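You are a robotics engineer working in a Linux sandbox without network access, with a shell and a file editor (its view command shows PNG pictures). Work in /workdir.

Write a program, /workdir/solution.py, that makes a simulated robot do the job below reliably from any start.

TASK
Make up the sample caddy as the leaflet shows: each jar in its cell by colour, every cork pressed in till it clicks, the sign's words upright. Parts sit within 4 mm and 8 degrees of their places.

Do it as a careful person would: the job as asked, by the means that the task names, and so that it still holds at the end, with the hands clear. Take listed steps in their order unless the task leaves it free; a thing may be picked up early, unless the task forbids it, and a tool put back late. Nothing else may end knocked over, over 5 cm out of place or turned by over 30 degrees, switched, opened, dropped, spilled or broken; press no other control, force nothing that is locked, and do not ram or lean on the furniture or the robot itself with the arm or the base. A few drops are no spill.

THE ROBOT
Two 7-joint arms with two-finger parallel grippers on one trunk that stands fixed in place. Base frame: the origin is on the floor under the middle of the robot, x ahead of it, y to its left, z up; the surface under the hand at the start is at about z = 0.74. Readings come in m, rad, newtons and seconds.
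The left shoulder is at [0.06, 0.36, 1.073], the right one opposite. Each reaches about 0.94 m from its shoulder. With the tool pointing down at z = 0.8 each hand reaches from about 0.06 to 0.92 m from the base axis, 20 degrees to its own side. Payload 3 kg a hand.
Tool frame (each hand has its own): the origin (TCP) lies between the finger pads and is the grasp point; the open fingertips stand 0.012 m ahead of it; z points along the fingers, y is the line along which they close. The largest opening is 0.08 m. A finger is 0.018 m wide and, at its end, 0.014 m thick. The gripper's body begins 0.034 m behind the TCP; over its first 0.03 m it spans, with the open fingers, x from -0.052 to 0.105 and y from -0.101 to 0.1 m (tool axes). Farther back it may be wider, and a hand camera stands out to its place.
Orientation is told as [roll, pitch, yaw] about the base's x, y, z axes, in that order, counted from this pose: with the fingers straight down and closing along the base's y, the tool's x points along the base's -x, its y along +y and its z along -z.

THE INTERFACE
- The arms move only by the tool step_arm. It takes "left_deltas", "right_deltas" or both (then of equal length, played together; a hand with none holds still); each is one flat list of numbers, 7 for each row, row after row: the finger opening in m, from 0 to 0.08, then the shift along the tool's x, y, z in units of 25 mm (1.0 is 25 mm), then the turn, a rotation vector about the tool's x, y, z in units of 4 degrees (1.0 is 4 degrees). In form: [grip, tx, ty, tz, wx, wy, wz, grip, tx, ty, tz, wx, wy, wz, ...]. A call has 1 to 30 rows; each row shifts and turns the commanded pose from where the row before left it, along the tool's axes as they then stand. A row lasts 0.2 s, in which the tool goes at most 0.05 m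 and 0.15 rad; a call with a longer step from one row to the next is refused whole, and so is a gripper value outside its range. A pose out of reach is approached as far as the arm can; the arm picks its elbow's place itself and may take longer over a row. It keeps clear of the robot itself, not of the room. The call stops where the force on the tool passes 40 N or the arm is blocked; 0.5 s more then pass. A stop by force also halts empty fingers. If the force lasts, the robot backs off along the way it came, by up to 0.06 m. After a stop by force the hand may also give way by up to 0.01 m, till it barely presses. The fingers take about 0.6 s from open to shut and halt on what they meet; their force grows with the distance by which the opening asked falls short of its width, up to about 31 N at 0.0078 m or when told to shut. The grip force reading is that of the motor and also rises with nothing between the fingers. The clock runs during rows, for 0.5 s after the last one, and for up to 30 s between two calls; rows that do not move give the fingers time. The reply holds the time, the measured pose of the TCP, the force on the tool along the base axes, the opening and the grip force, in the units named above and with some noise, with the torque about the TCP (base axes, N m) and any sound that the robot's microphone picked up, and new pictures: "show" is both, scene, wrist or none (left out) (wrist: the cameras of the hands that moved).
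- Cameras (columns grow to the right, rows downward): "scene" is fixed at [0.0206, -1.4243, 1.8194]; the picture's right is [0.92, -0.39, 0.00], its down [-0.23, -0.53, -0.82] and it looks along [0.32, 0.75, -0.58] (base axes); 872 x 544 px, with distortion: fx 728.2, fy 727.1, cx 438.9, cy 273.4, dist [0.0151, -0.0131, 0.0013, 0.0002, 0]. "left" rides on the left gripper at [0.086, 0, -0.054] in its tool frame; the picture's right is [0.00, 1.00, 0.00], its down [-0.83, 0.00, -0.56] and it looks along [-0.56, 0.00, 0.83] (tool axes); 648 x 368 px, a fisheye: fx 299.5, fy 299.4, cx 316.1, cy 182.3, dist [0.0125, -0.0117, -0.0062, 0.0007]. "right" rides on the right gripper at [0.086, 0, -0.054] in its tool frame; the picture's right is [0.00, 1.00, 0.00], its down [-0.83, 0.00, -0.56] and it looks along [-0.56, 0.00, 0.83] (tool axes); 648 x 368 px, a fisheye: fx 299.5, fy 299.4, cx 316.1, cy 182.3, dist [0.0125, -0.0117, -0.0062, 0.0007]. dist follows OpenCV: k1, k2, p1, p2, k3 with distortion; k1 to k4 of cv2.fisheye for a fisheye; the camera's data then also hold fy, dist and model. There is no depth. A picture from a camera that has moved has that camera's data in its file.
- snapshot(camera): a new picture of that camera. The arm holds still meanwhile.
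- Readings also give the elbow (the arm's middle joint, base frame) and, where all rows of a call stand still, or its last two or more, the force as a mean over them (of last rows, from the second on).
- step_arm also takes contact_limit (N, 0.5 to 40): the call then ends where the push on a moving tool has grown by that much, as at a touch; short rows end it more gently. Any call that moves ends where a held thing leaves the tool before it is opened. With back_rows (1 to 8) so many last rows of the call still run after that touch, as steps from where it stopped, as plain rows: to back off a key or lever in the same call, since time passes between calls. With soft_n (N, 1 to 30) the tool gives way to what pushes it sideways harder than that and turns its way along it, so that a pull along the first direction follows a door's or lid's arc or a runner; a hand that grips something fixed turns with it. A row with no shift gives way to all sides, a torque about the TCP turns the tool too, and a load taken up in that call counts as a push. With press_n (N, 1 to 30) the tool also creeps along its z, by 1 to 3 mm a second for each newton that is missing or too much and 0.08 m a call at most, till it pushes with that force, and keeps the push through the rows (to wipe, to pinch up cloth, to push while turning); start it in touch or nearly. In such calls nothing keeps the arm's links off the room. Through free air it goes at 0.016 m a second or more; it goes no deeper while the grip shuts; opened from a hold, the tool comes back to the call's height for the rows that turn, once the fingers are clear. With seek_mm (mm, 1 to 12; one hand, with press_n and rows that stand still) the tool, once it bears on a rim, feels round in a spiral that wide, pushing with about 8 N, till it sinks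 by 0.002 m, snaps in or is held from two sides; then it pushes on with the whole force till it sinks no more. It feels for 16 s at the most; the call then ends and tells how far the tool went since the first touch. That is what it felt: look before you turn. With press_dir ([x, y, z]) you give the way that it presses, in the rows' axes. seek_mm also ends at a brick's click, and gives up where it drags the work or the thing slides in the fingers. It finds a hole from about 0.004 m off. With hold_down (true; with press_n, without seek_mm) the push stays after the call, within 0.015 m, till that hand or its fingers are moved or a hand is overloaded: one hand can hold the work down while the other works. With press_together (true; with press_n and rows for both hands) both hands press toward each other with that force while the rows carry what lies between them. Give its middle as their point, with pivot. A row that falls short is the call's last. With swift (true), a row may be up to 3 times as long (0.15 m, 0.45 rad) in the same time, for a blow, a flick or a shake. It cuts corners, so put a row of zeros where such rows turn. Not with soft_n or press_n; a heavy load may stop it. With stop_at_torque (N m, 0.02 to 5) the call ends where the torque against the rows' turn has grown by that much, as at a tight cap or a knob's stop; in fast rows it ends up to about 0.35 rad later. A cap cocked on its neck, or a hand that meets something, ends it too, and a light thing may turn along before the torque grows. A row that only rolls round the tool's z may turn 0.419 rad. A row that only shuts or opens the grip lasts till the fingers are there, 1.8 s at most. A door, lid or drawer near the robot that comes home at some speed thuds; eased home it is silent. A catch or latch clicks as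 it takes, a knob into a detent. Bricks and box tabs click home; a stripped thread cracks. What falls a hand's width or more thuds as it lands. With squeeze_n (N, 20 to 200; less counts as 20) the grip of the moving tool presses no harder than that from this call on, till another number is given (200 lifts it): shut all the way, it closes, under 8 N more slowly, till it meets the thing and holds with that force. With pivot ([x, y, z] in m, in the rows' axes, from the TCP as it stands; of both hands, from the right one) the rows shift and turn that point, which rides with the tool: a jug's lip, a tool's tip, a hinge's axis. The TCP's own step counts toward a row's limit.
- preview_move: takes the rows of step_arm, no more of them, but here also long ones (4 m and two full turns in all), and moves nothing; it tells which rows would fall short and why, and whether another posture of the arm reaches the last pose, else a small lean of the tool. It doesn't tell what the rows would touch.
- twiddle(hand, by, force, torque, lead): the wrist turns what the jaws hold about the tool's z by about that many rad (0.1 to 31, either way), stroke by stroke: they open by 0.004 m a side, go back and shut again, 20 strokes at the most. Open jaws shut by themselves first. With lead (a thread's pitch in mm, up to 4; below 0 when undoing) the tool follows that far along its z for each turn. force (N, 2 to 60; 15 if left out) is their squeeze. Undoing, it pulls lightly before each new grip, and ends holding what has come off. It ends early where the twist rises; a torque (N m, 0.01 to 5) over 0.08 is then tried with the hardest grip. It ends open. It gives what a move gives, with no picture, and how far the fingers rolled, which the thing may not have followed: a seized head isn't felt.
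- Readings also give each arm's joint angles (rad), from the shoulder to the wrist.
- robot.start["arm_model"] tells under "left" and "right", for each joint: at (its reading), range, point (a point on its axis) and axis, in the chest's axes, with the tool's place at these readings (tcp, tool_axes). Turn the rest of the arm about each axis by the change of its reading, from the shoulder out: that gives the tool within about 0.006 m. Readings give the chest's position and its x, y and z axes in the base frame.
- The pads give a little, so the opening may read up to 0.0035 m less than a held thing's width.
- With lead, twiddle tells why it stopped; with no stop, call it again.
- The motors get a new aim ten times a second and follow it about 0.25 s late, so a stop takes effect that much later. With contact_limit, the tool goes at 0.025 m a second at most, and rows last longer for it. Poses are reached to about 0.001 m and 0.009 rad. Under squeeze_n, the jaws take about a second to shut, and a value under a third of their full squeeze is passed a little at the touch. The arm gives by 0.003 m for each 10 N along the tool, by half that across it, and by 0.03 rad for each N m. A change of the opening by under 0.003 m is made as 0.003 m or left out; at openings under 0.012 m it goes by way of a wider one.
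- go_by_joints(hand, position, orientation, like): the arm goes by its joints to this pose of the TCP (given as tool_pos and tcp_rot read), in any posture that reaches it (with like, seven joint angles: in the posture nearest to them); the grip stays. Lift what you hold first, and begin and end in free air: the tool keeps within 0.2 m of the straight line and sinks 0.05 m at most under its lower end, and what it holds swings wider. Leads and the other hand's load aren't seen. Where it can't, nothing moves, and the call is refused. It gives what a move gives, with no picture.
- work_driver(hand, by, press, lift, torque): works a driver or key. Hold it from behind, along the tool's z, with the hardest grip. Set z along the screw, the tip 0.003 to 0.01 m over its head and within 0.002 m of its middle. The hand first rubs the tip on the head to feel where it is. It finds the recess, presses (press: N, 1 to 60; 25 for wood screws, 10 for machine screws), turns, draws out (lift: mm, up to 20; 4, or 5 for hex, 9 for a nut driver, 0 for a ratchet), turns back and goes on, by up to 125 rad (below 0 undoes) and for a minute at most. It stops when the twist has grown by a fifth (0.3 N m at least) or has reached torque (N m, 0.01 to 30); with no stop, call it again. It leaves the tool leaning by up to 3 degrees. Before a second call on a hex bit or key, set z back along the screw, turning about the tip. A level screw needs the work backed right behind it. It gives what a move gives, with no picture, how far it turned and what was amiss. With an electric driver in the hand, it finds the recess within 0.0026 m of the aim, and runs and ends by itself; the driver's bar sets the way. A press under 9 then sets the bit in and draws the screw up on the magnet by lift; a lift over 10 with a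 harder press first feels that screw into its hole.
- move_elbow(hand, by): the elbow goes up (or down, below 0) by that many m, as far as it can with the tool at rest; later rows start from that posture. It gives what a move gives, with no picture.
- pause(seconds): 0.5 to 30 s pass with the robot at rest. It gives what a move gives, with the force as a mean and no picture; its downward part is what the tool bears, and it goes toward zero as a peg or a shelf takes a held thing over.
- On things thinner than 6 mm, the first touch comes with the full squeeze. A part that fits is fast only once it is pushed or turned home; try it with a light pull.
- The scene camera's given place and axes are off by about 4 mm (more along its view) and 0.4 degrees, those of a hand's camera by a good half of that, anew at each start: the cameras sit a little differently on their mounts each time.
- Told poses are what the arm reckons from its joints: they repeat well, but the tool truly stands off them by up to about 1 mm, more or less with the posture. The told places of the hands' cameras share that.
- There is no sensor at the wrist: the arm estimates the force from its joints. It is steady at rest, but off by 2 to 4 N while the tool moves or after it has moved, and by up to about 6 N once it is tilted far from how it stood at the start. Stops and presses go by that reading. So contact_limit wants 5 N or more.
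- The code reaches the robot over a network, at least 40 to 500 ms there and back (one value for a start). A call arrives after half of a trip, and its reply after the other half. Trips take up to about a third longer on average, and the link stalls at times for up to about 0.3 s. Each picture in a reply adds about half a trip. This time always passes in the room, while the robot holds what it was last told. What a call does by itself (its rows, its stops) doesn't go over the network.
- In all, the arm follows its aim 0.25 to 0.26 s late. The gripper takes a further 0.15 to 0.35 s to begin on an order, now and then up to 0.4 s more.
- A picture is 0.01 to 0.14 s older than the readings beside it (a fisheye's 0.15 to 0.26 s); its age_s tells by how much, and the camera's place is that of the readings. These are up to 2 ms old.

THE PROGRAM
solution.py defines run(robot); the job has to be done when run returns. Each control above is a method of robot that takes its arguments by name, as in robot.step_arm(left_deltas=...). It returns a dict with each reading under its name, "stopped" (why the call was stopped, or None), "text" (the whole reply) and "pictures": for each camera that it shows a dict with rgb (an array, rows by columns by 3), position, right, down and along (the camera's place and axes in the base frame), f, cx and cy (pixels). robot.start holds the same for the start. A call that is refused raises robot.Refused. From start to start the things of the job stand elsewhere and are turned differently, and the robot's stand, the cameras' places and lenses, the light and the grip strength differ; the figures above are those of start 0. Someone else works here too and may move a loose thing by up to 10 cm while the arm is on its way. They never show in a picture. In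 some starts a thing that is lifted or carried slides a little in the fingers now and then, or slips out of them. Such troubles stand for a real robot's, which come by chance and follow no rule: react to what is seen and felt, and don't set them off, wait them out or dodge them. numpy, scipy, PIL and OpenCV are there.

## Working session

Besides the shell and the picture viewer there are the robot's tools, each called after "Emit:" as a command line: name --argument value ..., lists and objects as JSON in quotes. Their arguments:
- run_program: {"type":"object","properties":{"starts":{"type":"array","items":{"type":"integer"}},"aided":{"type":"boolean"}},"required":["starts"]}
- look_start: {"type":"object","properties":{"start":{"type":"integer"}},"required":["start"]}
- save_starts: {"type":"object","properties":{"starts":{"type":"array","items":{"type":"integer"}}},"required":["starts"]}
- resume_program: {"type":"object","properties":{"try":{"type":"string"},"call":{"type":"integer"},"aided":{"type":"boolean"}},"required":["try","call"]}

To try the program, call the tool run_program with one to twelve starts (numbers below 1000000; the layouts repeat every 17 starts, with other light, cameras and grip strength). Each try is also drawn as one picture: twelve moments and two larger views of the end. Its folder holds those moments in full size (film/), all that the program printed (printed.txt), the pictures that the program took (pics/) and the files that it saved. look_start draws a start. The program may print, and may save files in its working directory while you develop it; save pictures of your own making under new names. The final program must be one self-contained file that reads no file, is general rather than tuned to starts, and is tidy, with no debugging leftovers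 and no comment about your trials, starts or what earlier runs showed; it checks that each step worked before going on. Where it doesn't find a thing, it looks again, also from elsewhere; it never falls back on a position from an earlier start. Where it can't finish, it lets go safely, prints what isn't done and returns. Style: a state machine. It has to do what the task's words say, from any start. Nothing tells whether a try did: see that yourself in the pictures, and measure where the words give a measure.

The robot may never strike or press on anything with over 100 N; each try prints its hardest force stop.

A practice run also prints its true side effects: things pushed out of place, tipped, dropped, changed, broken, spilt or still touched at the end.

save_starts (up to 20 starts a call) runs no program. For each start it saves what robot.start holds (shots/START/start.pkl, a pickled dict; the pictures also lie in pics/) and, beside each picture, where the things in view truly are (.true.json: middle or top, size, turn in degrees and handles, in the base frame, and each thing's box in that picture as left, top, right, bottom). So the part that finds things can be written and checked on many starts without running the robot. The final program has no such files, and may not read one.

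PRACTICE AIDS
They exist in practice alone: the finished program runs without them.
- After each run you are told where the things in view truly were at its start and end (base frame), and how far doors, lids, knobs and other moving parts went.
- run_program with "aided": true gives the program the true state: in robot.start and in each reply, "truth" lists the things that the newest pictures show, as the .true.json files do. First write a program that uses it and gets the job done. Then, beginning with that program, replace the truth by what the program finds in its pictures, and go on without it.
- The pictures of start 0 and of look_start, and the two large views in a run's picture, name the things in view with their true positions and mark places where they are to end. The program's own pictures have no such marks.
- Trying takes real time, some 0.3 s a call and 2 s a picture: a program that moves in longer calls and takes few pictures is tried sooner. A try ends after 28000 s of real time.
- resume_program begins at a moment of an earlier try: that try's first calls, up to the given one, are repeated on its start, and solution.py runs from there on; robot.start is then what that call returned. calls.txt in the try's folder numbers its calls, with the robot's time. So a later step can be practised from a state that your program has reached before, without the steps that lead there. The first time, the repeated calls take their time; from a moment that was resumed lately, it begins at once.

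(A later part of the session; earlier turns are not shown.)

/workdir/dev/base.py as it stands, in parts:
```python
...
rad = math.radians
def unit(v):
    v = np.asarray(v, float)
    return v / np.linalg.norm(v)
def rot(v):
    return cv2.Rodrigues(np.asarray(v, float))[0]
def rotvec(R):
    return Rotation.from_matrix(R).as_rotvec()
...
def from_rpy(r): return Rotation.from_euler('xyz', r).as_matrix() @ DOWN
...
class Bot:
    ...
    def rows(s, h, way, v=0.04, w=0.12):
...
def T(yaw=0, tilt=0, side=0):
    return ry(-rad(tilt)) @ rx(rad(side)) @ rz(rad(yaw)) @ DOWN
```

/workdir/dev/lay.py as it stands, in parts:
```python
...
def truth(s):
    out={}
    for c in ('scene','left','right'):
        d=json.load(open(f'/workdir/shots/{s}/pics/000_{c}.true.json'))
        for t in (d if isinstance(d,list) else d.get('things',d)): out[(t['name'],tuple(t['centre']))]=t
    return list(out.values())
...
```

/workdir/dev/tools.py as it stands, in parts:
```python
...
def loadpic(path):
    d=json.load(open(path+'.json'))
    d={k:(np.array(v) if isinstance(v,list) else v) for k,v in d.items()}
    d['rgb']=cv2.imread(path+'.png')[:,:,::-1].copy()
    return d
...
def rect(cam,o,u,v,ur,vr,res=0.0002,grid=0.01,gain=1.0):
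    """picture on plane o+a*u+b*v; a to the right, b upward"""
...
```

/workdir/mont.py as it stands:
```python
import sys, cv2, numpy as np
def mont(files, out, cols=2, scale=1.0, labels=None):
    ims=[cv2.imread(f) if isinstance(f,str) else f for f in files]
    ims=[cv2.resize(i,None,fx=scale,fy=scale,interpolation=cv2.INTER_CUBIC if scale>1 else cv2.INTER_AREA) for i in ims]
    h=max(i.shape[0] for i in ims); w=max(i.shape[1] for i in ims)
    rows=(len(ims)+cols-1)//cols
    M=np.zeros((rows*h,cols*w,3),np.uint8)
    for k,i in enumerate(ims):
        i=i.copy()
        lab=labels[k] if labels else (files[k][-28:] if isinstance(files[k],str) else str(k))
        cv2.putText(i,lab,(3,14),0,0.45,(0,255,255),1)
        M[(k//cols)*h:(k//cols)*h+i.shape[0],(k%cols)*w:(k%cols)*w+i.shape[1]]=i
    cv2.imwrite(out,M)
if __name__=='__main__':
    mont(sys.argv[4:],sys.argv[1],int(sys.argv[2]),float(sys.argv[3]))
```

View /workdir/v/a.png

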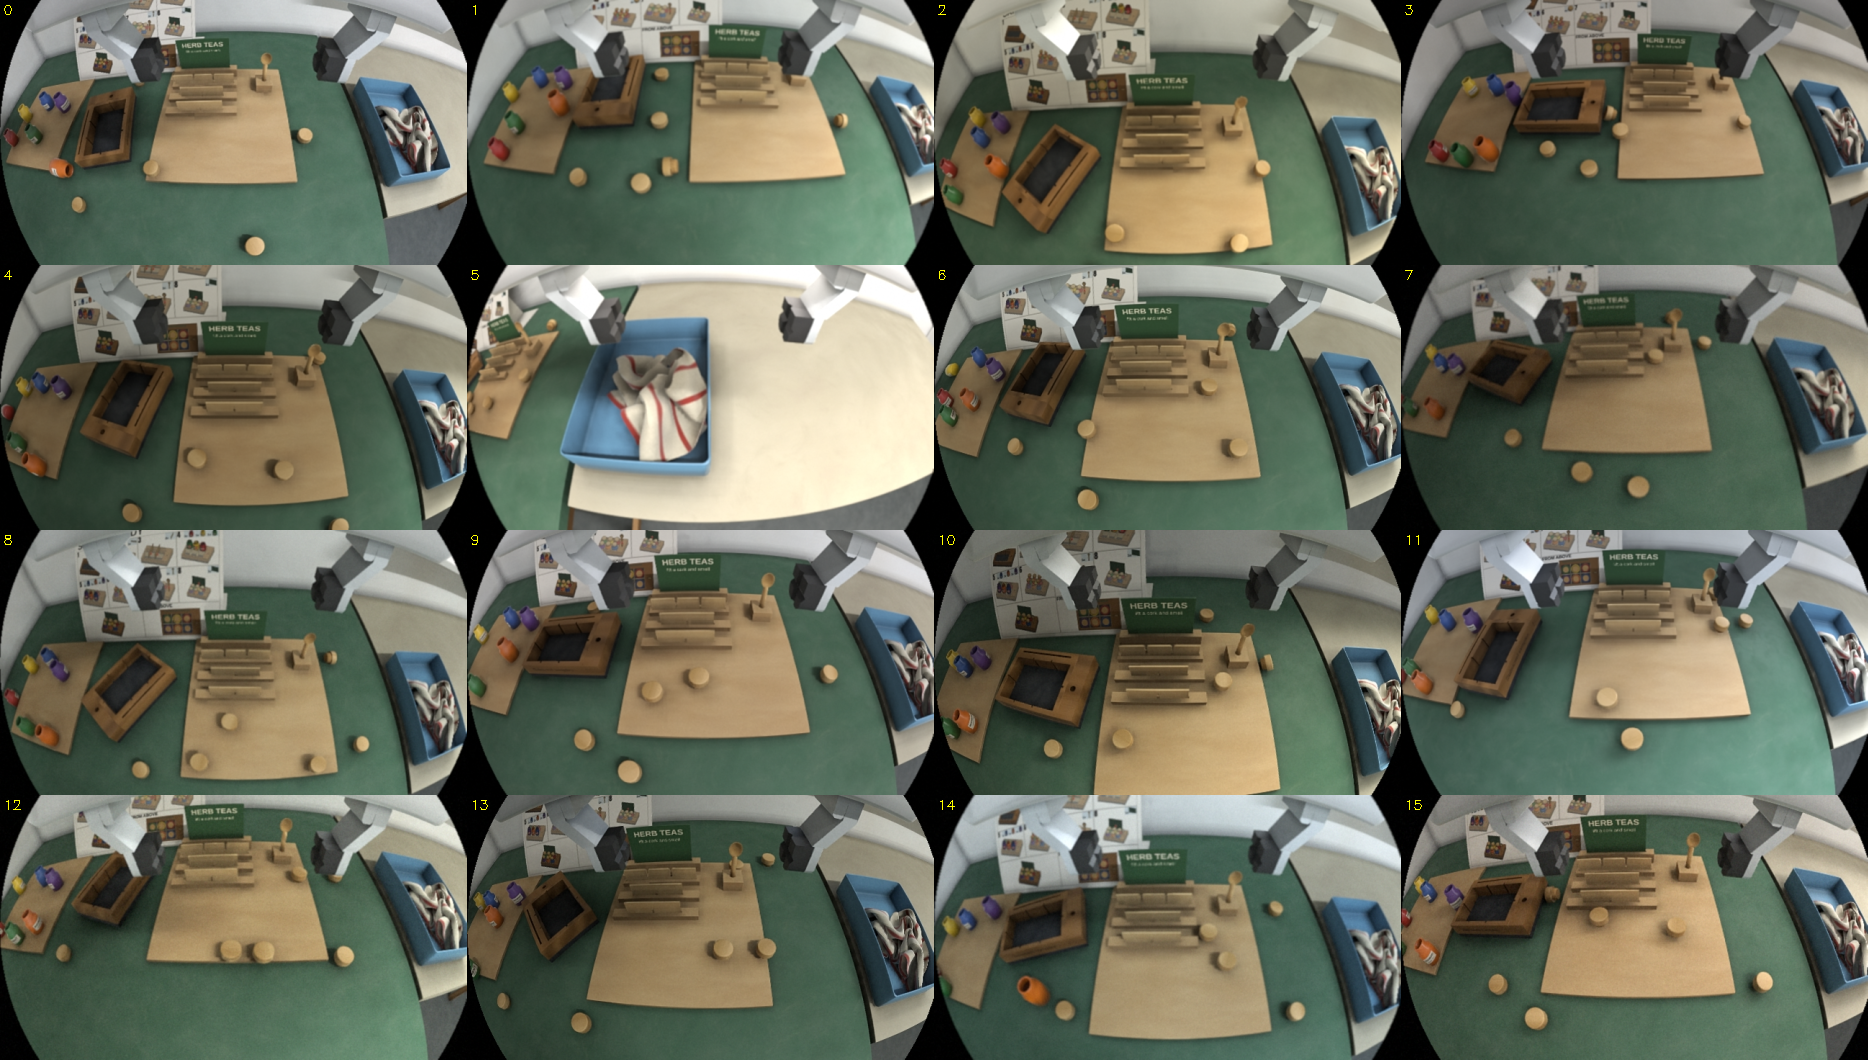

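```bash
cd /workdir; python3 -c "
from mont import mont
import cv2
R='/workdir/runs/003_start15/pics/'
ns=['007_left','009_left','029_left','035_right','037_right','039_right']
mont([cv2.rotate(cv2.imread(R+n+'.png'),cv2.ROTATE_180) for n in ns],'v/a.png',2,1.35,ns)
"; cat runs/003_start15/pics/035_right.json
```

```text
{"position": [0.5784, -0.1695, 0.8219], "right": [0.0047, 1.0, 0.002], "down": [0.511, -0.0041, 0.8596], "along": [0.8596, -0.003, -0.511], "f": 299.5, "cx": 316.1, "cy": 182.3, "fy": 299.4, "dist": [0.0125, -0.0117, -0.0062, 0.0007], "model": "fisheye", "age_s": 0.186}
```

View /workdir/v/a.png

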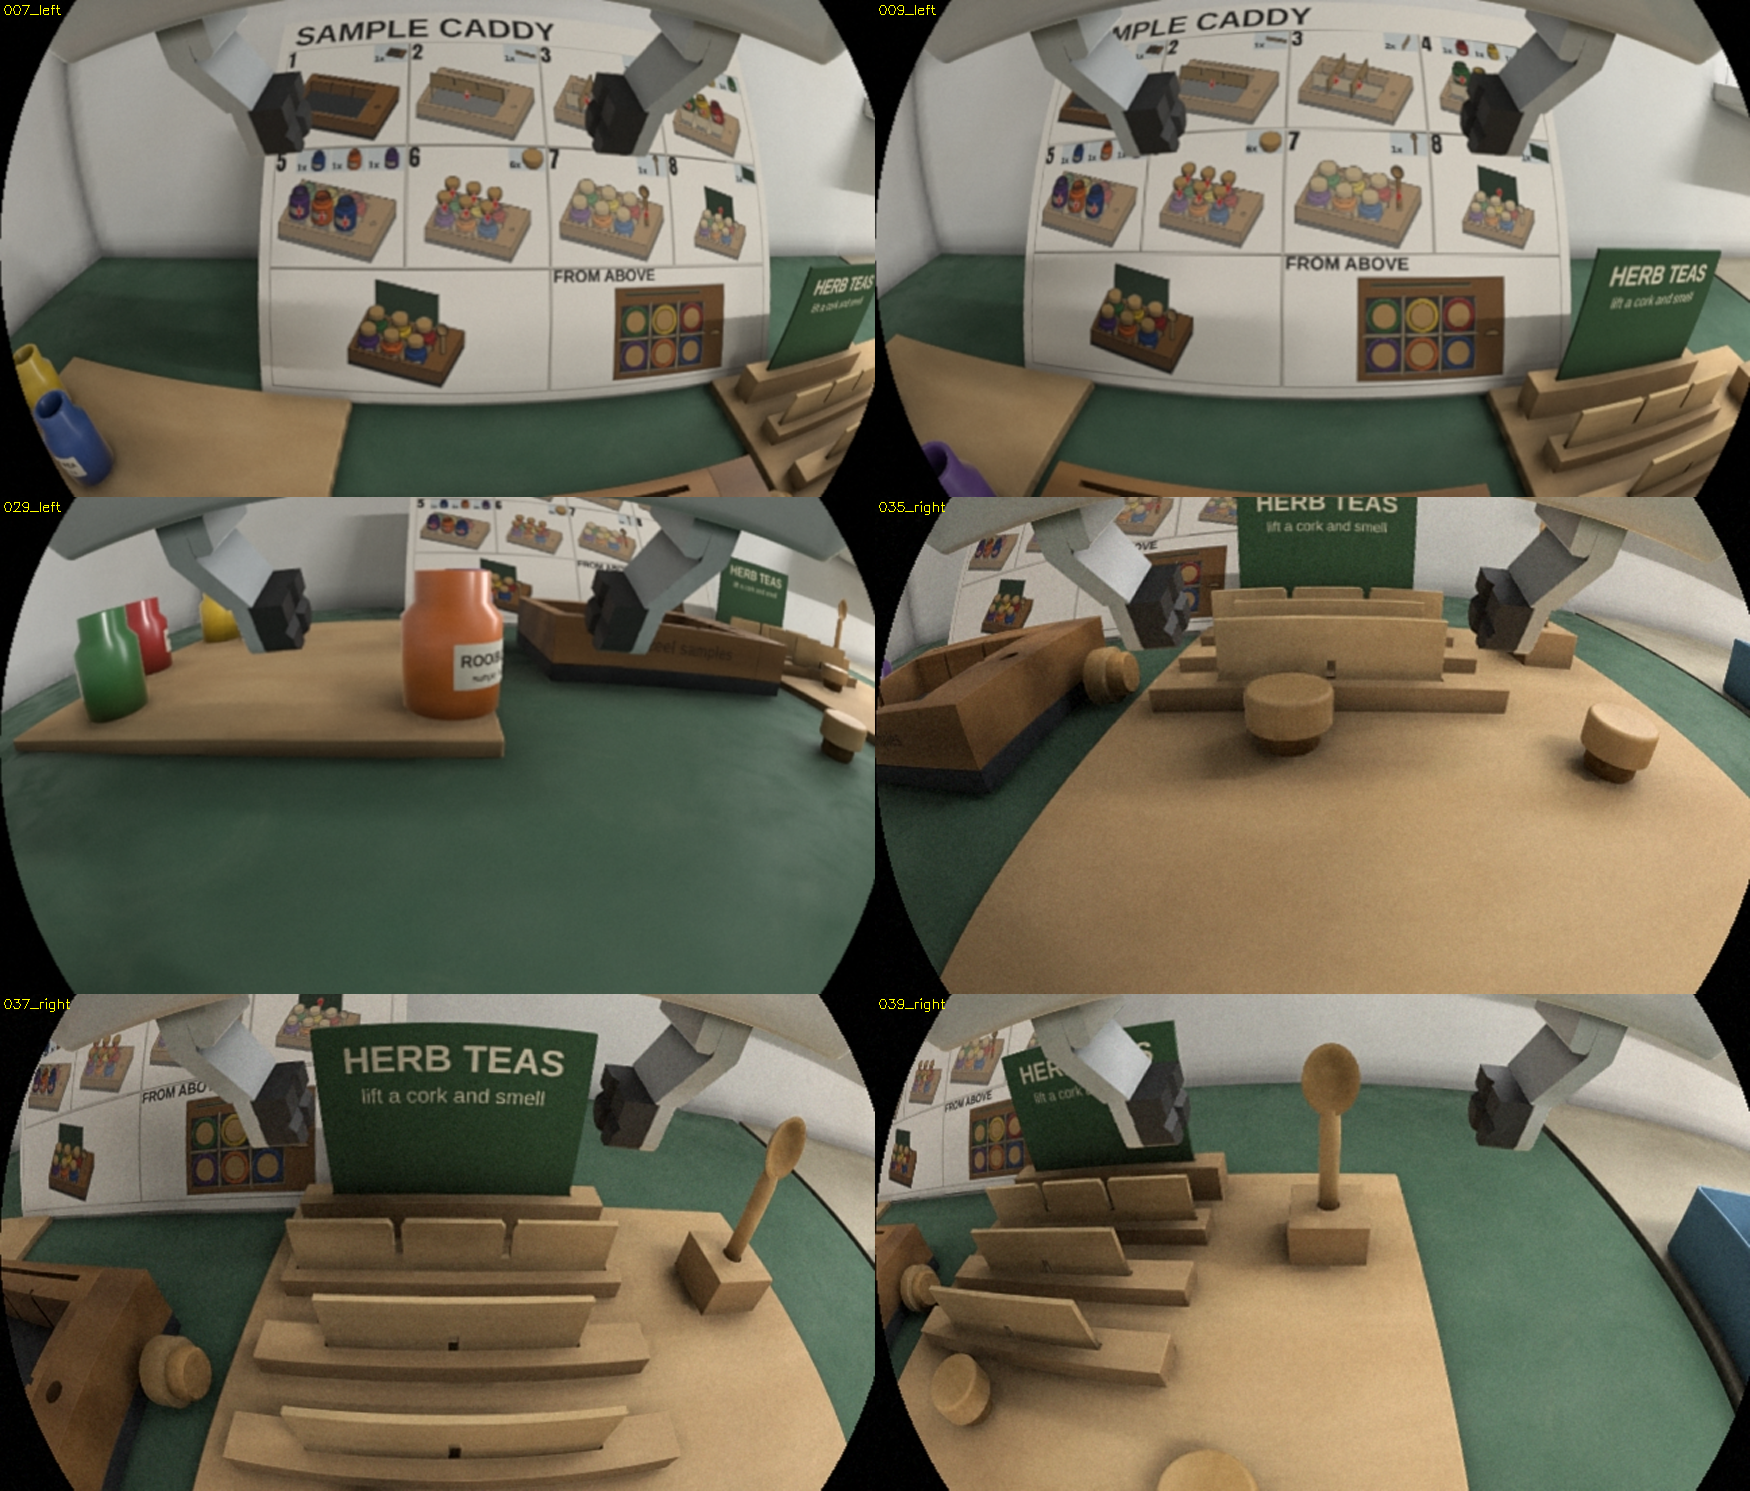

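```bash
cd /workdir; head -c 1500 runs/006_start9/calls.txt; ls -a runs/006_start9; ls -la --time-style=full-iso runs/006_start9/pics | head -5;  ls -la --time-style=full-iso runs/006_start16/pics | head -5; ls -la --time-style=full-iso runs/006_start*/printed.txt; python3 -c "
import pickle
d=pickle.load(open('shots/0/start.pkl','rb'))
for k,v in d.items():
    if k not in ('pictures',): print(k, str(v)[:1500])
"; df -h /workdir | tail -1
```

```text
1 1.4 s step_arm
2 5.2 s step_arm
3 7.5 s step_arm
4 9.3 s step_arm
5 11.2 s step_arm
6 12.7 s step_arm
7 14.1 s step_arm
8 15.6 s step_arm
9 17.0 s step_arm
10 18.6 s step_arm
11 20.0 s step_arm
12 21.9 s step_arm
13 26.1 s step_arm
14 28.0 s step_arm
15 32.4 s step_arm
16 36.4 s step_arm
17 38.5 s step_arm
18 40.3 s step_arm
19 42.1 s step_arm
20 44.4 s step_arm
21 46.0 s step_arm
22 49.5 s step_arm
23 51.5 s step_arm
24 53.2 s step_arm
25 55.2 s step_arm
26 57.6 s step_arm
27 59.5 s step_arm
28 62.6 s step_arm
29 64.2 s step_arm
30 66.0 s step_arm
31 67.3 s step_arm
32 69.3 s step_arm
33 70.5 s step_arm
34 72.5 s step_arm
35 73.9 s step_arm
36 76.0 s step_arm
37 77.3 s step_arm
38 79.3 s step_arm
39 80.5 s step_arm
40 82.8 s step_arm
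41 84.6 s step_arm
42 89.0 s step_arm
43 90.9 s step_arm
44 92.3 s step_arm
.
..
calls.txt
film
film.png
pics
printed.txt
solution.py
total 6660
drwxr-xr-x 2 agent agent   4096 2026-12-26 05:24:31.182315367 +0000 .
drwxr-xr-x 4 agent agent   4096 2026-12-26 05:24:58.745407137 +0000 ..
-rw-r--r-- 1 agent agent    272 1970-01-01 00:00:00.000000000 +0000 000_left.json
-rw-r--r-- 1 agent agent 315080 1970-01-01 00:00:00.000000000 +0000 000_left.png
total 4912
drwxr-xr-x 2 agent agent   4096 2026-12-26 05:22:49.995520662 +0000 .
drwxr-xr-x 4 agent agent   4096 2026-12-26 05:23:12.545402657 +0000 ..
-rw-r--r-- 1 agent agent    271 1970-01-01 00:00:00.000000000 +0000 000_left.json
-rw-r--r-- 1 agent agent 333646 1970-01-01 00:00:00.000000000 +0000 000_left.png
-rw-r--r-- 1 agent agent 3091 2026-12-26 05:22:50.005401707 +0000 runs/006_start16/printed.txt
-rw-r--r-- 1 agent agent 8293 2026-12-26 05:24:31.189405974 +0000 runs/006_start9/printed.txt
stopped None
text time_s: 0.0
left_tool_pos: [0.4798, 0.0708, 1.0075]
left_tcp_rot: [0.0, 0.0, 0.0]
left_ft_force: [0.0, 0.0, 0.0]
left_moment: [0.0, 0.0, 0.0]
left_gripper_width: 0.0799
left_grip_force: 0.0
left_joint angles: [0.522, -0.035, 0.082, 2.285, 0.003, 0.892, 0.6]
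left_elbow: [0.118, 0.319, 1.3921]
right_tool_pos: [0.4695, -0.3581, 1.0712]
right_tcp_rot: [0.0, 0.0, 0.0]
right_ft_force: [0.0, 0.0, 0.0]
right_moment: [0.0, 0.0, 0.0]
right_gripper_width: 0.0799
right_grip_force: 0.0
right_joint angles: [-0.002, -0.421, 0.005, 2.505, 0.003, 1.056, 0.002]
right_elbow: [0.006, -0.3591, 1.3949]
chest position: [-0.0, 0.0, 1.073]
chest axes: [[1.0, 0.0, 0.0], [0.0, 1.0, 0.0], [0.0, 0.0, 1.0]]
time_s 0.0
left_tool_pos [0.4798, 0.0708, 1.0075]
left_tcp_rot [0.0, 0.0, 0.0]
left_ft_force [0.0, 0.0, 0.0]
left_moment [0.0, 0.0, 0.0]
left_gripper_width 0.0799
left_grip_force 0.0
left_joint angles [0.522, -0.035, 0.082, 2.285, 0.003, 0.892, 0.6]
left_elbow [0.118, 0.319, 1.3921]
right_tool_pos [0.4695, -0.3581, 1.0712]
right_tcp_rot [0.0, 0.0, 0.0]
right_ft_force [0.0, 0.0, 0.0]
right_moment [0.0, 0.0, 0.0]
right_gripper_width 0.0799
right_grip_force 0.0
right_joint angles [-0.002, -0.421, 0.005, 2.505, 0.003, 1.056, 0.002]
right_elbow [0.006, -0.3591, 1.3949]
chest position [-0.0, 0.0, 1.073]
chest axes [[1.0, 0.0, 0.0], [0.0, 1.0, 0.0], [0.0, 0.0, 1.0]]
arm_model {'left': {'at': [0.52133, -0.03508, 0.08168, 2.28499, 0.00367, 0.89186, 0.60057], 'range': [[-2.86234, 2.86234], [-1.72788, 1.72788], [-2.86234, 2.86234], [0.10472, 3.03687], [-2.86234, 2.86234], [-0.57596, 3.12414], [-3.64774, 2.07694]], 'point': [[0.06, 0.36, 0.0], [0.06, 0.36, 0.0], [0.0504, 0.3655, 0.3158], [0.1183, 0.3188, 0.3187], [0.4073, 0.1203, 0.1417], [0.4073, 0.1203, 0.1417], [0.4799, 0.0706, 0.0347]], 'axis': [[0.0, 0.0, -1.0], [0.4981, 0.8671, 0.0], [0.0304, -0.0175, -0.9994], [0.5672, 0.8236, 0.0029], [-0.6419, 0.4398, 0.6281], [0.5652, 0.8249, 0.0], [0.0002, -0.0001, 1.0]], 'slides': [False, False, False, False, False, False, False], 'tcp': [0.4799, 0.0706, -0.0653], 'tool_axes':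 [[-1.0, 0.0001, 0.0002], [0.0001, 1.0, 0.0001], [-0.0002, 0.0001, -1.0]]}, 'right': {'at': [-0.00105, -0.42028, 0.00541, 2.5049, 0.00262, 1.05645, 0.00244], 'range': [[-2.86234, 2.86234], [-1.72788, 1.72788], [-2.86234, 2.86234], [0.10472, 3.03687], [-2.86234, 2.86234], [-0.57596, 3.12414], [-3.64774, 2.07694]], 'point': [[0.06, -0.36, 0.0], [0.06, -0.36, 0.0], [-0.0689, -0.3599, 0.2885], [0.0064, -0.3595, 0.3222], [0.3813, -0.3583, 0.2052], [0.3813, -0.3583, 0.2052], [0.4694, -0.358, 0.0983]], 'axis': [[0.0, 0.0, 1.0], [0.001, 1.0, 0.0], [-0.408, 0.0004, 0.913], [-0.004, 1.0, -0.0022], [0.8708, 0.0024, -0.4916], [-0.0027, 1.0, 0.0001], [0.0004, 0.0001, -1.0]], 'slides': [False, False, False, False, False, False, False], 'tcp': [0.4694, -0.358, -0.0017], 'tool_axes': [[-1.0, -0.0003, 
/dev/vda        252G  1.5G   80G   2% /
```

```bash
cd /workdir/dev; cat > rec.py <<'E'
"""dev only: records replies so that a run can be replayed offline"""
import pickle, time, cv2, numpy as np
def pack(r):
    r=dict(r)
    if r.get('pictures'):
        r['pictures']={k:{**v,'rgb':cv2.imencode('.png',np.asarray(v['rgb']),[cv2.IMWRITE_PNG_COMPRESSION,1])[1]} for k,v in r['pictures'].items()}
    return r
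def unpack(r):
    r=dict(r)
    if r.get('pictures'):
        r['pictures']={k:{**v,'rgb':cv2.imdecode(v['rgb'],1)} for k,v in r['pictures'].items()}
    return r
class Rec:
    def __init__(s,robot):
        s._r=robot; s.start=robot.start; s.Refused=robot.Refused; s._f=open('log.pkl','wb'); s.n=0; s.last=robot.start
        pickle.dump(('start',{},pack(robot.start),time.time()),s._f); s._f.flush()
    def __getattr__(s,name):
        f=getattr(s._r,name)
        def call(**kw):
            try: r=f(**kw)
            except s.Refused as e:
                pickle.dump((name,kw,{'refused':str(e)},time.time()),s._f); s._f.flush(); raise
            s.n+=1; s.last=r
            pickle.dump((name,kw,pack(r),time.time()),s._f); s._f.flush()
            return r
        return call
def load(run):
    out=[]
    with open(run+'/log.pkl','rb') as f:
        while True:
            try: out.append(pickle.load(f))
            except EOFError: return out
E
cat > p5.py <<'E'
import sys; sys.path.insert(0,'/workdir/dev')
from rec import Rec
def both(b,L,R,show='wrist',still=1):
    n=max(len(b.rows('left',[L],0.045,0.14)),len(b.rows('right',[R],0.045,0.14)))
    out={}
    for h,(p1,R1) in (('left',L),('right',R)):
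        p,Rc=b.cmd[h]; rv=rotvec(Rc.T@R1); d=(np.array(p1)-p)/n; rows=[]
        for k in range(n):
            rows+=[0.08,*(Rc.T@d/0.025),*(rv/n/rad(4))]; Rc=Rc@rot(rv/n)
        rows+=[0.08,0,0,0,0,0,0]*still
        out[h+'_deltas']=[float(x) for x in rows]; b.cmd[h]=(np.array(p1,float),R1)
    b.last=b.r.step_arm(show=show,**out)
def run(robot):
    b=Bot(Rec(robot)); R=T(0,-12,0); z=1.0
    both(b,([0.46,0.10,z],R),([0.46,-0.42,z],R))
    both(b,([0.68,0.12,z],R),([0.68,-0.42,z],R))
    both(b,([0.68,0.40,z],R),([0.68,-0.14,z],R))
    both(b,([0.46,0.40,z],R),([0.46,-0.14,z],R),still=0)
    b.r.snapshot(camera='left')
E
cat base.py p5.py > ../solution.py
```

```text
(no output)
```

Emit:
run_program --starts '[17,18,22,27]' --aided true

```text
start 17: the program ran to its end; ended at 12 s after 5 calls; force stops 0; side effects: none; picture: runs/007_start17/film.png
truly, at the start (base frame, m): sample caddy middle [0.655, -0.043, 0.762], turned 12.0 degrees; long divider middle [0.791, -0.272, 0.768], turned -90.0 degrees; short divider middle [0.746, -0.272, 0.768], turned -90.0 degrees; short divider middle [0.701, -0.272, 0.768], turned -90.0 degrees; sample jar middle [0.624, 0.237, 0.778], turned -80.0 degrees; sample jar middle [0.709, 0.365, 0.778], turned 70.0 degrees; sample jar middle [0.61, 0.387, 0.778], turned -141.0 degrees; sample jar middle [0.736, 0.165, 0.778], turned -15.0 degrees; sample jar middle [0.535, 0.061, 0.761], turned 175.0 degrees; sample jar middle [0.751, 0.258, 0.778], turned -90.0 degrees; sample spoon middle [0.786, -0.422, 0.802], turned -90.0 degrees; header sign middle [0.836, -0.272, 0.805], turned -90.0 degrees; cork stopper middle [0.411, -0.384, 0.751], turned 25.0 degrees; cork stopper middle [0.894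, -0.285, 0.756], turned 64.0 degrees; cork stopper middle [0.458, -0.023, 0.751], turned -99.0 degrees; cork stopper middle [0.819, -0.081, 0.751], turned 173.0 degrees
truly, at the end (base frame, m): sample caddy middle [0.655, -0.043, 0.762], turned 12.0 degrees; long divider middle [0.791, -0.272, 0.768], turned -90.0 degrees; short divider middle [0.746, -0.272, 0.768], turned -90.0 degrees; short divider middle [0.701, -0.272, 0.768], turned -90.0 degrees; sample jar middle [0.624, 0.237, 0.778], turned -80.0 degrees; sample jar middle [0.709, 0.365, 0.778], turned 70.0 degrees; sample jar middle [0.61, 0.387, 0.778], turned -141.0 degrees; sample jar middle [0.736, 0.165, 0.778], turned -15.0 degrees; sample jar middle [0.535, 0.061, 0.761], turned 175.0 degrees; sample jar middle [0.751, 0.258, 0.778], turned -90.0 degrees; sample spoon middle [0.786, -0.422, 0.802], turned -90.0 degrees; header sign middle [0.836, -0.272, 0.805], turned -90.0 degrees; cork stopper middle [0.411, -0.384, 0.751], turned 25.0 degrees; cork stopper middle [0.894, -0.285, 0.756], turned 64.0 degrees; cork stopper middle [0.458, -0.023, 0.751], turned -99.0 degrees; cork stopper middle [0.819, -0.081, 0.751], turned 173.0 degrees

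start 18: the program ran to its end; ended at 11 s after 5 calls; force stops 0; side effects: none; picture: runs/007_start18/film.png
truly, at the start (base frame, m): sample caddy middle [0.742, 0.166, 0.762], turned -177.0 degrees; long divider middle [0.791, -0.122, 0.768], turned -90.0 degrees; short divider middle [0.746, -0.122, 0.768], turned -90.0 degrees; short divider middle [0.701, -0.122, 0.768], turned -90.0 degrees; sample jar middle [0.642, 0.433, 0.778], turned -96.0 degrees; sample jar middle [0.762, 0.548, 0.778], turned 139.0 degrees; sample jar middle [0.563, 0.452, 0.778], turned 89.0 degrees; sample jar middle [0.787, 0.329, 0.778], turned -117.0 degrees; sample jar middle [0.696, 0.297, 0.778], turned 157.0 degrees; sample jar middle [0.808, 0.435, 0.778], turned -173.0 degrees; sample spoon middle [0.786, -0.272, 0.802], turned -90.0 degrees; header sign middle [0.836, -0.122, 0.805], turned -90.0 degrees; cork stopper middle [0.525, 0.185, 0.751], turned 129.0 degrees; cork stopper middle [0.795, 0.056, 0.751], turned 59.0 degrees; cork stopper middle [0.656, -0.35, 0.756], turned 171.0 degrees; cork stopper middle [0.654, 0.041, 0.751], turned 127.0 degrees
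truly, at the end (base frame, m): sample caddy middle [0.742, 0.166, 0.762], turned -177.0 degrees; long divider middle [0.791, -0.122, 0.768], turned -90.0 degrees; short divider middle [0.746, -0.122, 0.768], turned -90.0 degrees; short divider middle [0.701, -0.122, 0.768], turned -90.0 degrees; sample jar middle [0.642, 0.433, 0.778], turned -96.0 degrees; sample jar middle [0.762, 0.548, 0.778], turned 139.0 degrees; sample jar middle [0.563, 0.452, 0.778], turned 89.0 degrees; sample jar middle [0.787, 0.329, 0.778], turned -117.0 degrees; sample jar middle [0.696, 0.297, 0.778], turned 157.0 degrees; sample jar middle [0.808, 0.435, 0.778], turned -173.0 degrees; sample spoon middle [0.786, -0.272, 0.802], turned -90.0 degrees; header sign middle [0.836, -0.122, 0.805], turned -90.0 degrees; cork stopper middle [0.525, 0.185, 0.751], turned 129.0 degrees; cork stopper middle [0.795, 0.056, 0.751], turned 59.0 degrees; cork stopper middle [0.656, -0.35, 0.756], turned 171.0 degrees; cork stopper middle [0.654, 0.041, 0.751], turned 127.0 degrees

start 22: the program ran to its end; ended at 9 s after 5 calls; force stops 0; side effects: none; picture: runs/007_start22/film.png
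truly, at the start (base frame, m): sample caddy middle [0.714, 0.015, 0.762], turned -33.0 degrees; long divider middle [0.791, -0.222, 0.768], turned -90.0 degrees; short divider middle [0.746, -0.222, 0.768], turned -90.0 degrees; short divider middle [0.701, -0.222, 0.768], turned -90.0 degrees; sample jar middle [0.598, 0.286, 0.778], turned -26.0 degrees; sample jar middle [0.741, 0.454, 0.778], turned 84.0 degrees; sample jar middle [0.624, 0.45, 0.778], turned 85.0 degrees; sample jar middle [0.8, 0.214, 0.778], turned -100.0 degrees; sample jar middle [0.625, 0.164, 0.778], turned 96.0 degrees; sample jar middle [0.801, 0.28, 0.778], turned 12.0 degrees; sample spoon middle [0.786, -0.372, 0.802], turned -90.0 degrees; header sign middle [0.836, -0.222, 0.805], turned -90.0 degrees; cork stopper middle [0.608, -0.293, 0.759], turned -142.0 degrees; cork stopper middle [0.626, -0.139, 0.759], turned -7.0 degrees; cork stopper middle [0.884, -0.381, 0.756], turned -93.0 degrees; cork stopper middle [0.512, -0.176, 0.751], turned 86.0 degrees
truly, at the end (base frame, m): sample caddy middle [0.714, 0.015, 0.762], turned -33.0 degrees; long divider middle [0.791, -0.222, 0.768], turned -90.0 degrees; short divider middle [0.746, -0.222, 0.768], turned -90.0 degrees; short divider middle [0.701, -0.222, 0.768], turned -90.0 degrees; sample jar middle [0.598, 0.286, 0.778], turned -26.0 degrees; sample jar middle [0.741, 0.454, 0.778], turned 84.0 degrees; sample jar middle [0.624, 0.45, 0.778], turned 85.0 degrees; sample jar middle [0.8, 0.214, 0.778], turned -100.0 degrees; sample jar middle [0.625, 0.164, 0.778], turned 96.0 degrees; sample jar middle [0.801, 0.28, 0.778], turned 12.0 degrees; sample spoon middle [0.786, -0.372, 0.802], turned -90.0 degrees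; header sign middle [0.836, -0.222, 0.805], turned -90.0 degrees; cork stopper middle [0.608, -0.293, 0.759], turned -142.0 degrees; cork stopper middle [0.626, -0.139, 0.759], turned -7.0 degrees; cork stopper middle [0.884, -0.381, 0.756], turned -93.0 degrees; cork stopper middle [0.512, -0.176, 0.751], turned 86.0 degrees

start 27: the program ran to its end; ended at 11 s after 5 calls; force stops 0; side effects: none; picture: runs/007_start27/film.png
truly, at the start (base frame, m): sample caddy middle [0.721, 0.005, 0.762], turned -98.0 degrees; long divider middle [0.791, -0.222, 0.768], turned -90.0 degrees; short divider middle [0.746, -0.222, 0.768], turned -90.0 degrees; short divider middle [0.701, -0.222, 0.768], turned -90.0 degrees; sample jar middle [0.58, 0.273, 0.778], turned -90.0 degrees; sample jar middle [0.771, 0.376, 0.778], turned 26.0 degrees; sample jar middle [0.587, 0.384, 0.778], turned -150.0 degrees; sample jar middle [0.777, 0.238, 0.778], turned 67.0 degrees; sample jar middle [0.609, 0.204, 0.778], turned 20.0 degrees; sample jar middle [0.751, 0.308, 0.778], turned -90.0 degrees; sample spoon middle [0.786, -0.372, 0.802], turned -90.0 degrees; header sign middle [0.836, -0.222, 0.805], turned -90.0 degrees; cork stopper middle [0.926, -0.236, 0.751], turned -51.0 degrees; cork stopper middle [0.775, -0.436, 0.755], turned -140.0 degrees; cork stopper middle [0.907, -0.324, 0.751], turned 38.0 degrees; cork stopper middle [0.729, -0.336, 0.759], turned -3.0 degrees
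truly, at the end (base frame, m): sample caddy middle [0.721, 0.005, 0.762], turned -98.0 degrees; long divider middle [0.791, -0.222, 0.768], turned -90.0 degrees; short divider middle [0.746, -0.222, 0.768], turned -90.0 degrees; short divider middle [0.701, -0.222, 0.768], turned -90.0 degrees; sample jar middle [0.58, 0.273, 0.778], turned -90.0 degrees; sample jar middle [0.771, 0.376, 0.778], turned 26.0 degrees; sample jar middle [0.587, 0.384, 0.778], turned -150.0 degrees; sample jar middle [0.777, 0.238, 0.778], turned 67.0 degrees; sample jar middle [0.609, 0.204, 0.778], turned 20.0 degrees; sample jar middle [0.751, 0.308, 0.778], turned -90.0 degrees; sample spoon middle [0.786, -0.372, 0.802], turned -90.0 degrees; header sign middle [0.836, -0.222, 0.805], turned -90.0 degrees; cork stopper middle [0.926, -0.236, 0.751], turned -51.0 degrees; cork stopper middle [0.775, -0.436, 0.755], turned -140.0 degrees; cork stopper middle [0.907, -0.324, 0.751], turned 38.0 degrees; cork stopper middle [0.729, -0.336, 0.759], turned -3.0 degrees
```

```bash
cd /workdir/dev; cat > t1.py <<'E'
from rec import *; from base import *; from tools import *
for s in (17,18,22,27):
    L=load(f'../runs/007_start{s}')
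    print(s,[round(l[3]-L[0][3],1) for l in L], time.strftime('%X',time.gmtime(L[0][3])))
    for name,kw,r,t in L:
        if 'left_tool_pos' not in r: continue
        for h in ('left','right'):
            p=r['pictures'][h]; R=from_rpy(r[h+'_tcp_rot']); 
            Rc=np.array([p['right'],p['down'],p['along']]).T
            if s in (17,22): print(h,np.round(R.T@(np.array(p['position'])-r[h+'_tool_pos'])*1000,2),np.round(np.degrees(rotvec(R.T@Rc)),2),p['f'],p['cx'],p['age_s'])
    a=unpack(L[-2][2])['pictures']['left']['rgb']; b=unpack(L[-1][2])['pictures']['left']['rgb']
    g=lambda i:cv2.cvtColor(i,cv2.COLOR_RGB2GRAY).astype(np.float32)[20:230,100:550]
    print('shift',cv2.phaseCorrelate(g(a),g(b),cv2.createHanningWindow((450,210),cv2.CV_32F)))
L=load('../runs/007_start27')
print(L[1][2]['text'])
mont([cv2.rotate(unpack(L[i][2])['pictures'][h]['rgb'][:,:,::-1],cv2.ROTATE_180) for i,h in [(3,'left'),(2,'left'),(3,'right'),(2,'right'),(4,'left'),(1,'left'),(4,'right'),(1,'right')]],'../v/a.png',4,0.75)
E
python3 t1.py
```

```text
17 [0.0, 4.6, 10.0, 15.9, 21.4, 24.0] 05:38:33
left [ 86.4   0.  -54.7] [-26.8  -26.77  87.11] 299.5 316.1 0.229
right [ 84.5   0.4 -54.4] [-26.74 -26.78  87.15] 299.5 316.1 0.176
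left [ 8.621e+01  3.000e-02 -5.434e+01] [-26.82 -26.75  87.12] 299.5 316.1 0.245
right [ 84.85  -0.35 -54.48] [-26.83 -26.78  87.14] 299.5 316.1 0.192
left [ 8.626e+01  5.000e-02 -5.426e+01] [-26.75 -26.77  87.16] 299.5 316.1 0.237
right [ 84.44  -0.25 -54.47] [-26.8  -26.79  87.17] 299.5 316.1 0.184
left [ 86.53  -0.14 -54.36] [-26.81 -26.85  87.16] 299.5 316.1 0.238
right [ 84.62  -0.1  -54.7 ] [-26.82 -26.78  87.16] 299.5 316.1 0.185
left [ 86.16  -0.15 -54.03] [-26.83 -26.82  87.13] 299.5 316.1 0.219
right [ 84.78  -0.19 -54.47] [-26.79 -26.88  87.1 ] 299.5 316.1 0.166
shift ((0.18940617345731425, 0.0389716179834636), 0.4591460111013656)
18 [0.0, 5.9, 10.8, 16.8, 22.0, 24.5] 05:38:33
shift ((0.0022999467490194547, -0.7506019141832212), 0.8857489840974533)
22 [0.0, 4.8, 9.4, 14.3, 19.9, 21.3] 05:38:34
left [ 86.4  -0.1 -54.3] [-26.74 -26.92  87.04] 299.5 316.1 0.238
right [ 84.7  -0.3 -54.4] [-26.72 -26.86  87.  ] 299.5 316.1 0.24
left [ 86.12   0.34 -54.08] [-26.72 -26.91  87.08] 299.5 316.1 0.235
right [ 84.47  -0.23 -54.68] [-26.75 -26.87  87.12] 299.5 316.1 0.237
left [ 8.628e+01 -7.000e-02 -5.435e+01] [-26.71 -26.83  87.1 ] 299.5 316.1 0.222
right [ 8.445e+01 -7.000e-02 -5.458e+01] [-26.72 -26.9   87.03] 299.5 316.1 0.258
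left [ 8.663e+01 -1.000e-02 -5.421e+01] [-26.72 -26.83  87.02] 299.5 316.1 0.22
right [ 84.86   0.1  -54.86] [-26.77 -26.86  87.11] 299.5 316.1 0.256
left [ 8.607e+01 -1.000e-02 -5.443e+01] [-26.75 -26.82  87.05] 299.5 316.1 0.228
right [ 84.83   0.3  -54.51] [-26.83 -26.9   87.08] 299.5 316.1 0.23
shift ((-0.04689314069815964, 0.028561966626384105), 0.5698023792156958)
27 [0.0, 5.1, 10.1, 15.6, 20.7, 22.9] 05:38:33
shift ((0.6233908171312805, 0.023021970087881982), 0.8108361759892216)
time_s: 2.5
left_tool_pos: [0.4599, 0.0994, 0.9998]
left_tcp_rot: [-0.002, 0.208, 0.0]
left_ft_force: [0.5, -0.2, 2.1]
left_moment: [0.13, 0.05, 0.12]
left_gripper_width: 0.0801
left_grip_force: 0.0
left_joint angles: [0.295, -0.028, 0.246, 2.264, 0.129, 1.086, 0.469]
left_elbow: [0.123, 0.3199, 1.3909]
right_tool_pos: [0.4593, -0.4203, 1.0004]
right_tcp_rot: [-0.002, 0.204, 0.0]
right_ft_force: [-0.4, 0.8, 0.5]
right_moment: [-0.2, 0.02, 0.01]
right_gripper_width: 0.0801
right_grip_force: 0.0
right_joint angles: [-0.047, -0.229, -0.091, 2.482, -0.054, 1.089, -0.103]
right_elbow: [0.0679, -0.3681, 1.3988]
left joints allow a turn about the tool's z of: [4.014, -1.571]
right joints allow a turn about the tool's z of: [2.269, -3.665]
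chest position: [-0.0002, 0.0002, 1.073]
chest axes: [[1.0, -0.0001, 0.0], [0.0001, 1.0, 0.0], [0.0, 0.0, 1.0]]
```

View /workdir/v/a.png

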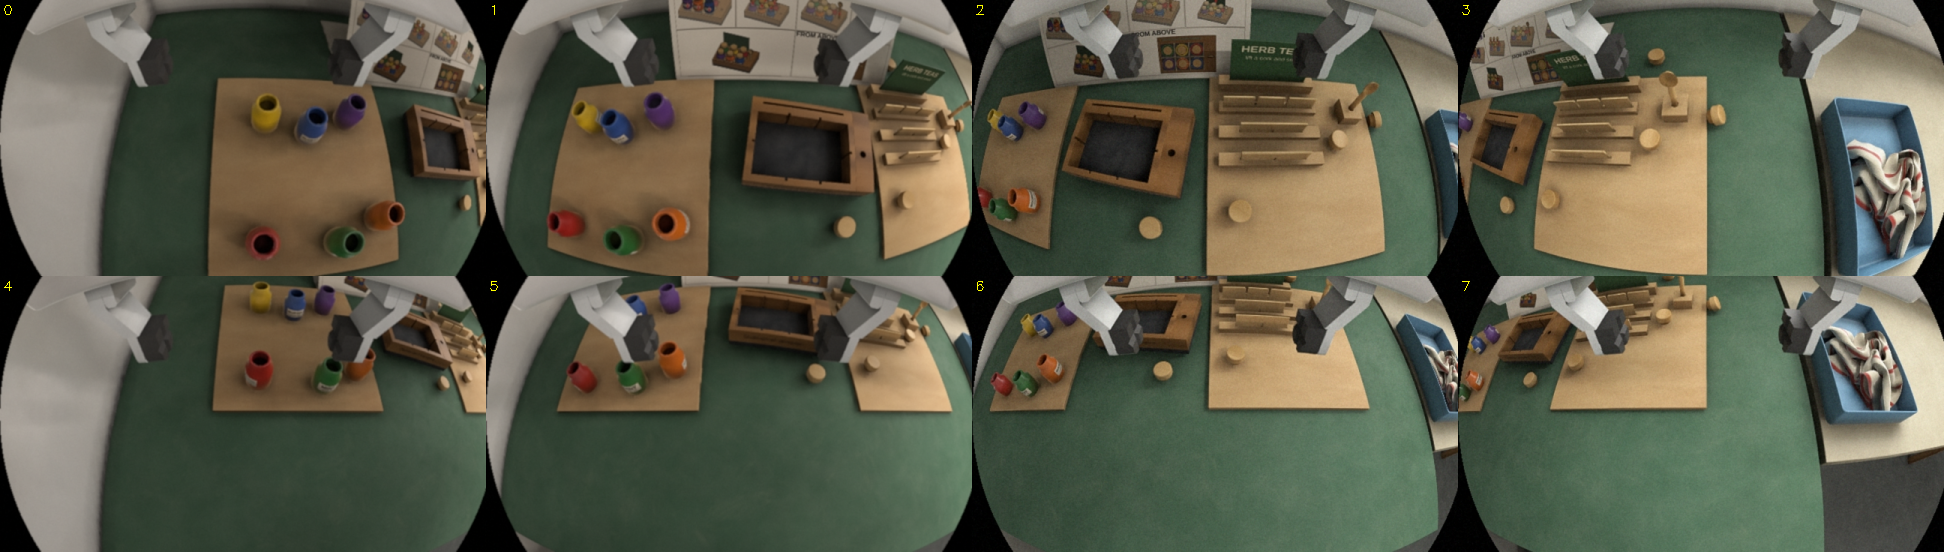

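```bash
cd /workdir
mkdir -p src; cd dev; cat > t2.py <<'E'
from rec import *; from base import *; from tools import *
R='/workdir/runs/003_start15/pics/'
c=Cam(loadpic(R+'029_left'))
print(c.pos)
J=np.array([0.59,0.212,0.748])
from lay import truth
for t in truth(15): print(t['name'],t['centre'],t['tilt'],t['yaw'])
E
python3 t2.py
```

```text
[0.4494 0.2292 0.8054]
sample caddy [0.746, 0.068, 0.762] 0 -90.0
long divider [0.841, -0.172, 0.768] 0 -90.0
short divider [0.796, -0.172, 0.768] 0 -90.0
short divider [0.751, -0.172, 0.768] 0 -90.0
sample jar [0.621, 0.423, 0.778] 0 -155.0
sample jar [0.839, 0.47, 0.778] 0 104.0
sample jar [0.718, 0.476, 0.778] 0 52.0
sample jar [0.767, 0.216, 0.778] 0 -52.0
sample jar [0.618, 0.228, 0.778] 0 -40.0
sample jar [0.806, 0.387, 0.778] 0 -91.0
sample spoon [0.836, -0.322, 0.802] 0 -90.0
header sign [0.886, -0.172, 0.805] 0 -90.0
cork stopper [0.776, -0.052, 0.756] 94 -172.0
cork stopper [0.713, -0.156, 0.759] 0 -113.0
cork stopper [0.583, 0.007, 0.751] 0 -78.0
cork stopper [0.537, -0.077, 0.751] 0 -80.0
```

```bash
cd /workdir/dev; cat > t2.py <<'E'
from rec import *; from base import *; from tools import *
R='/workdir/runs/003_start15/pics/'
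def side(n,J,ur,vr,res):
    c=Cam(loadpic(R+n)); J=np.array(J); d=J-c.pos; d[2]=0; d=unit(d); u=np.array([d[1],-d[0],0])
    return rect(c,J,u,[0,0,1],ur,vr,res,0.005,1.2)
a=side('029_left',[0.618,0.228,0.748],(-.03,.03),(-.008,.067),0.000125)
b=side('035_right',[0.713,-0.156,0.748],(-.03,.03),(-.012,.035),0.000125)
c=rect(Cam(loadpic(R+'039_right')),[0.836,-0.322,0.748],[0,-1,0],[0,0,1],(-.03,.03),(-.02,.115),0.000225,0.005,1.2)
mont([a,b,c],'../v/a.png',3)
E
python3 t2.py
```

```text
(no output)
```

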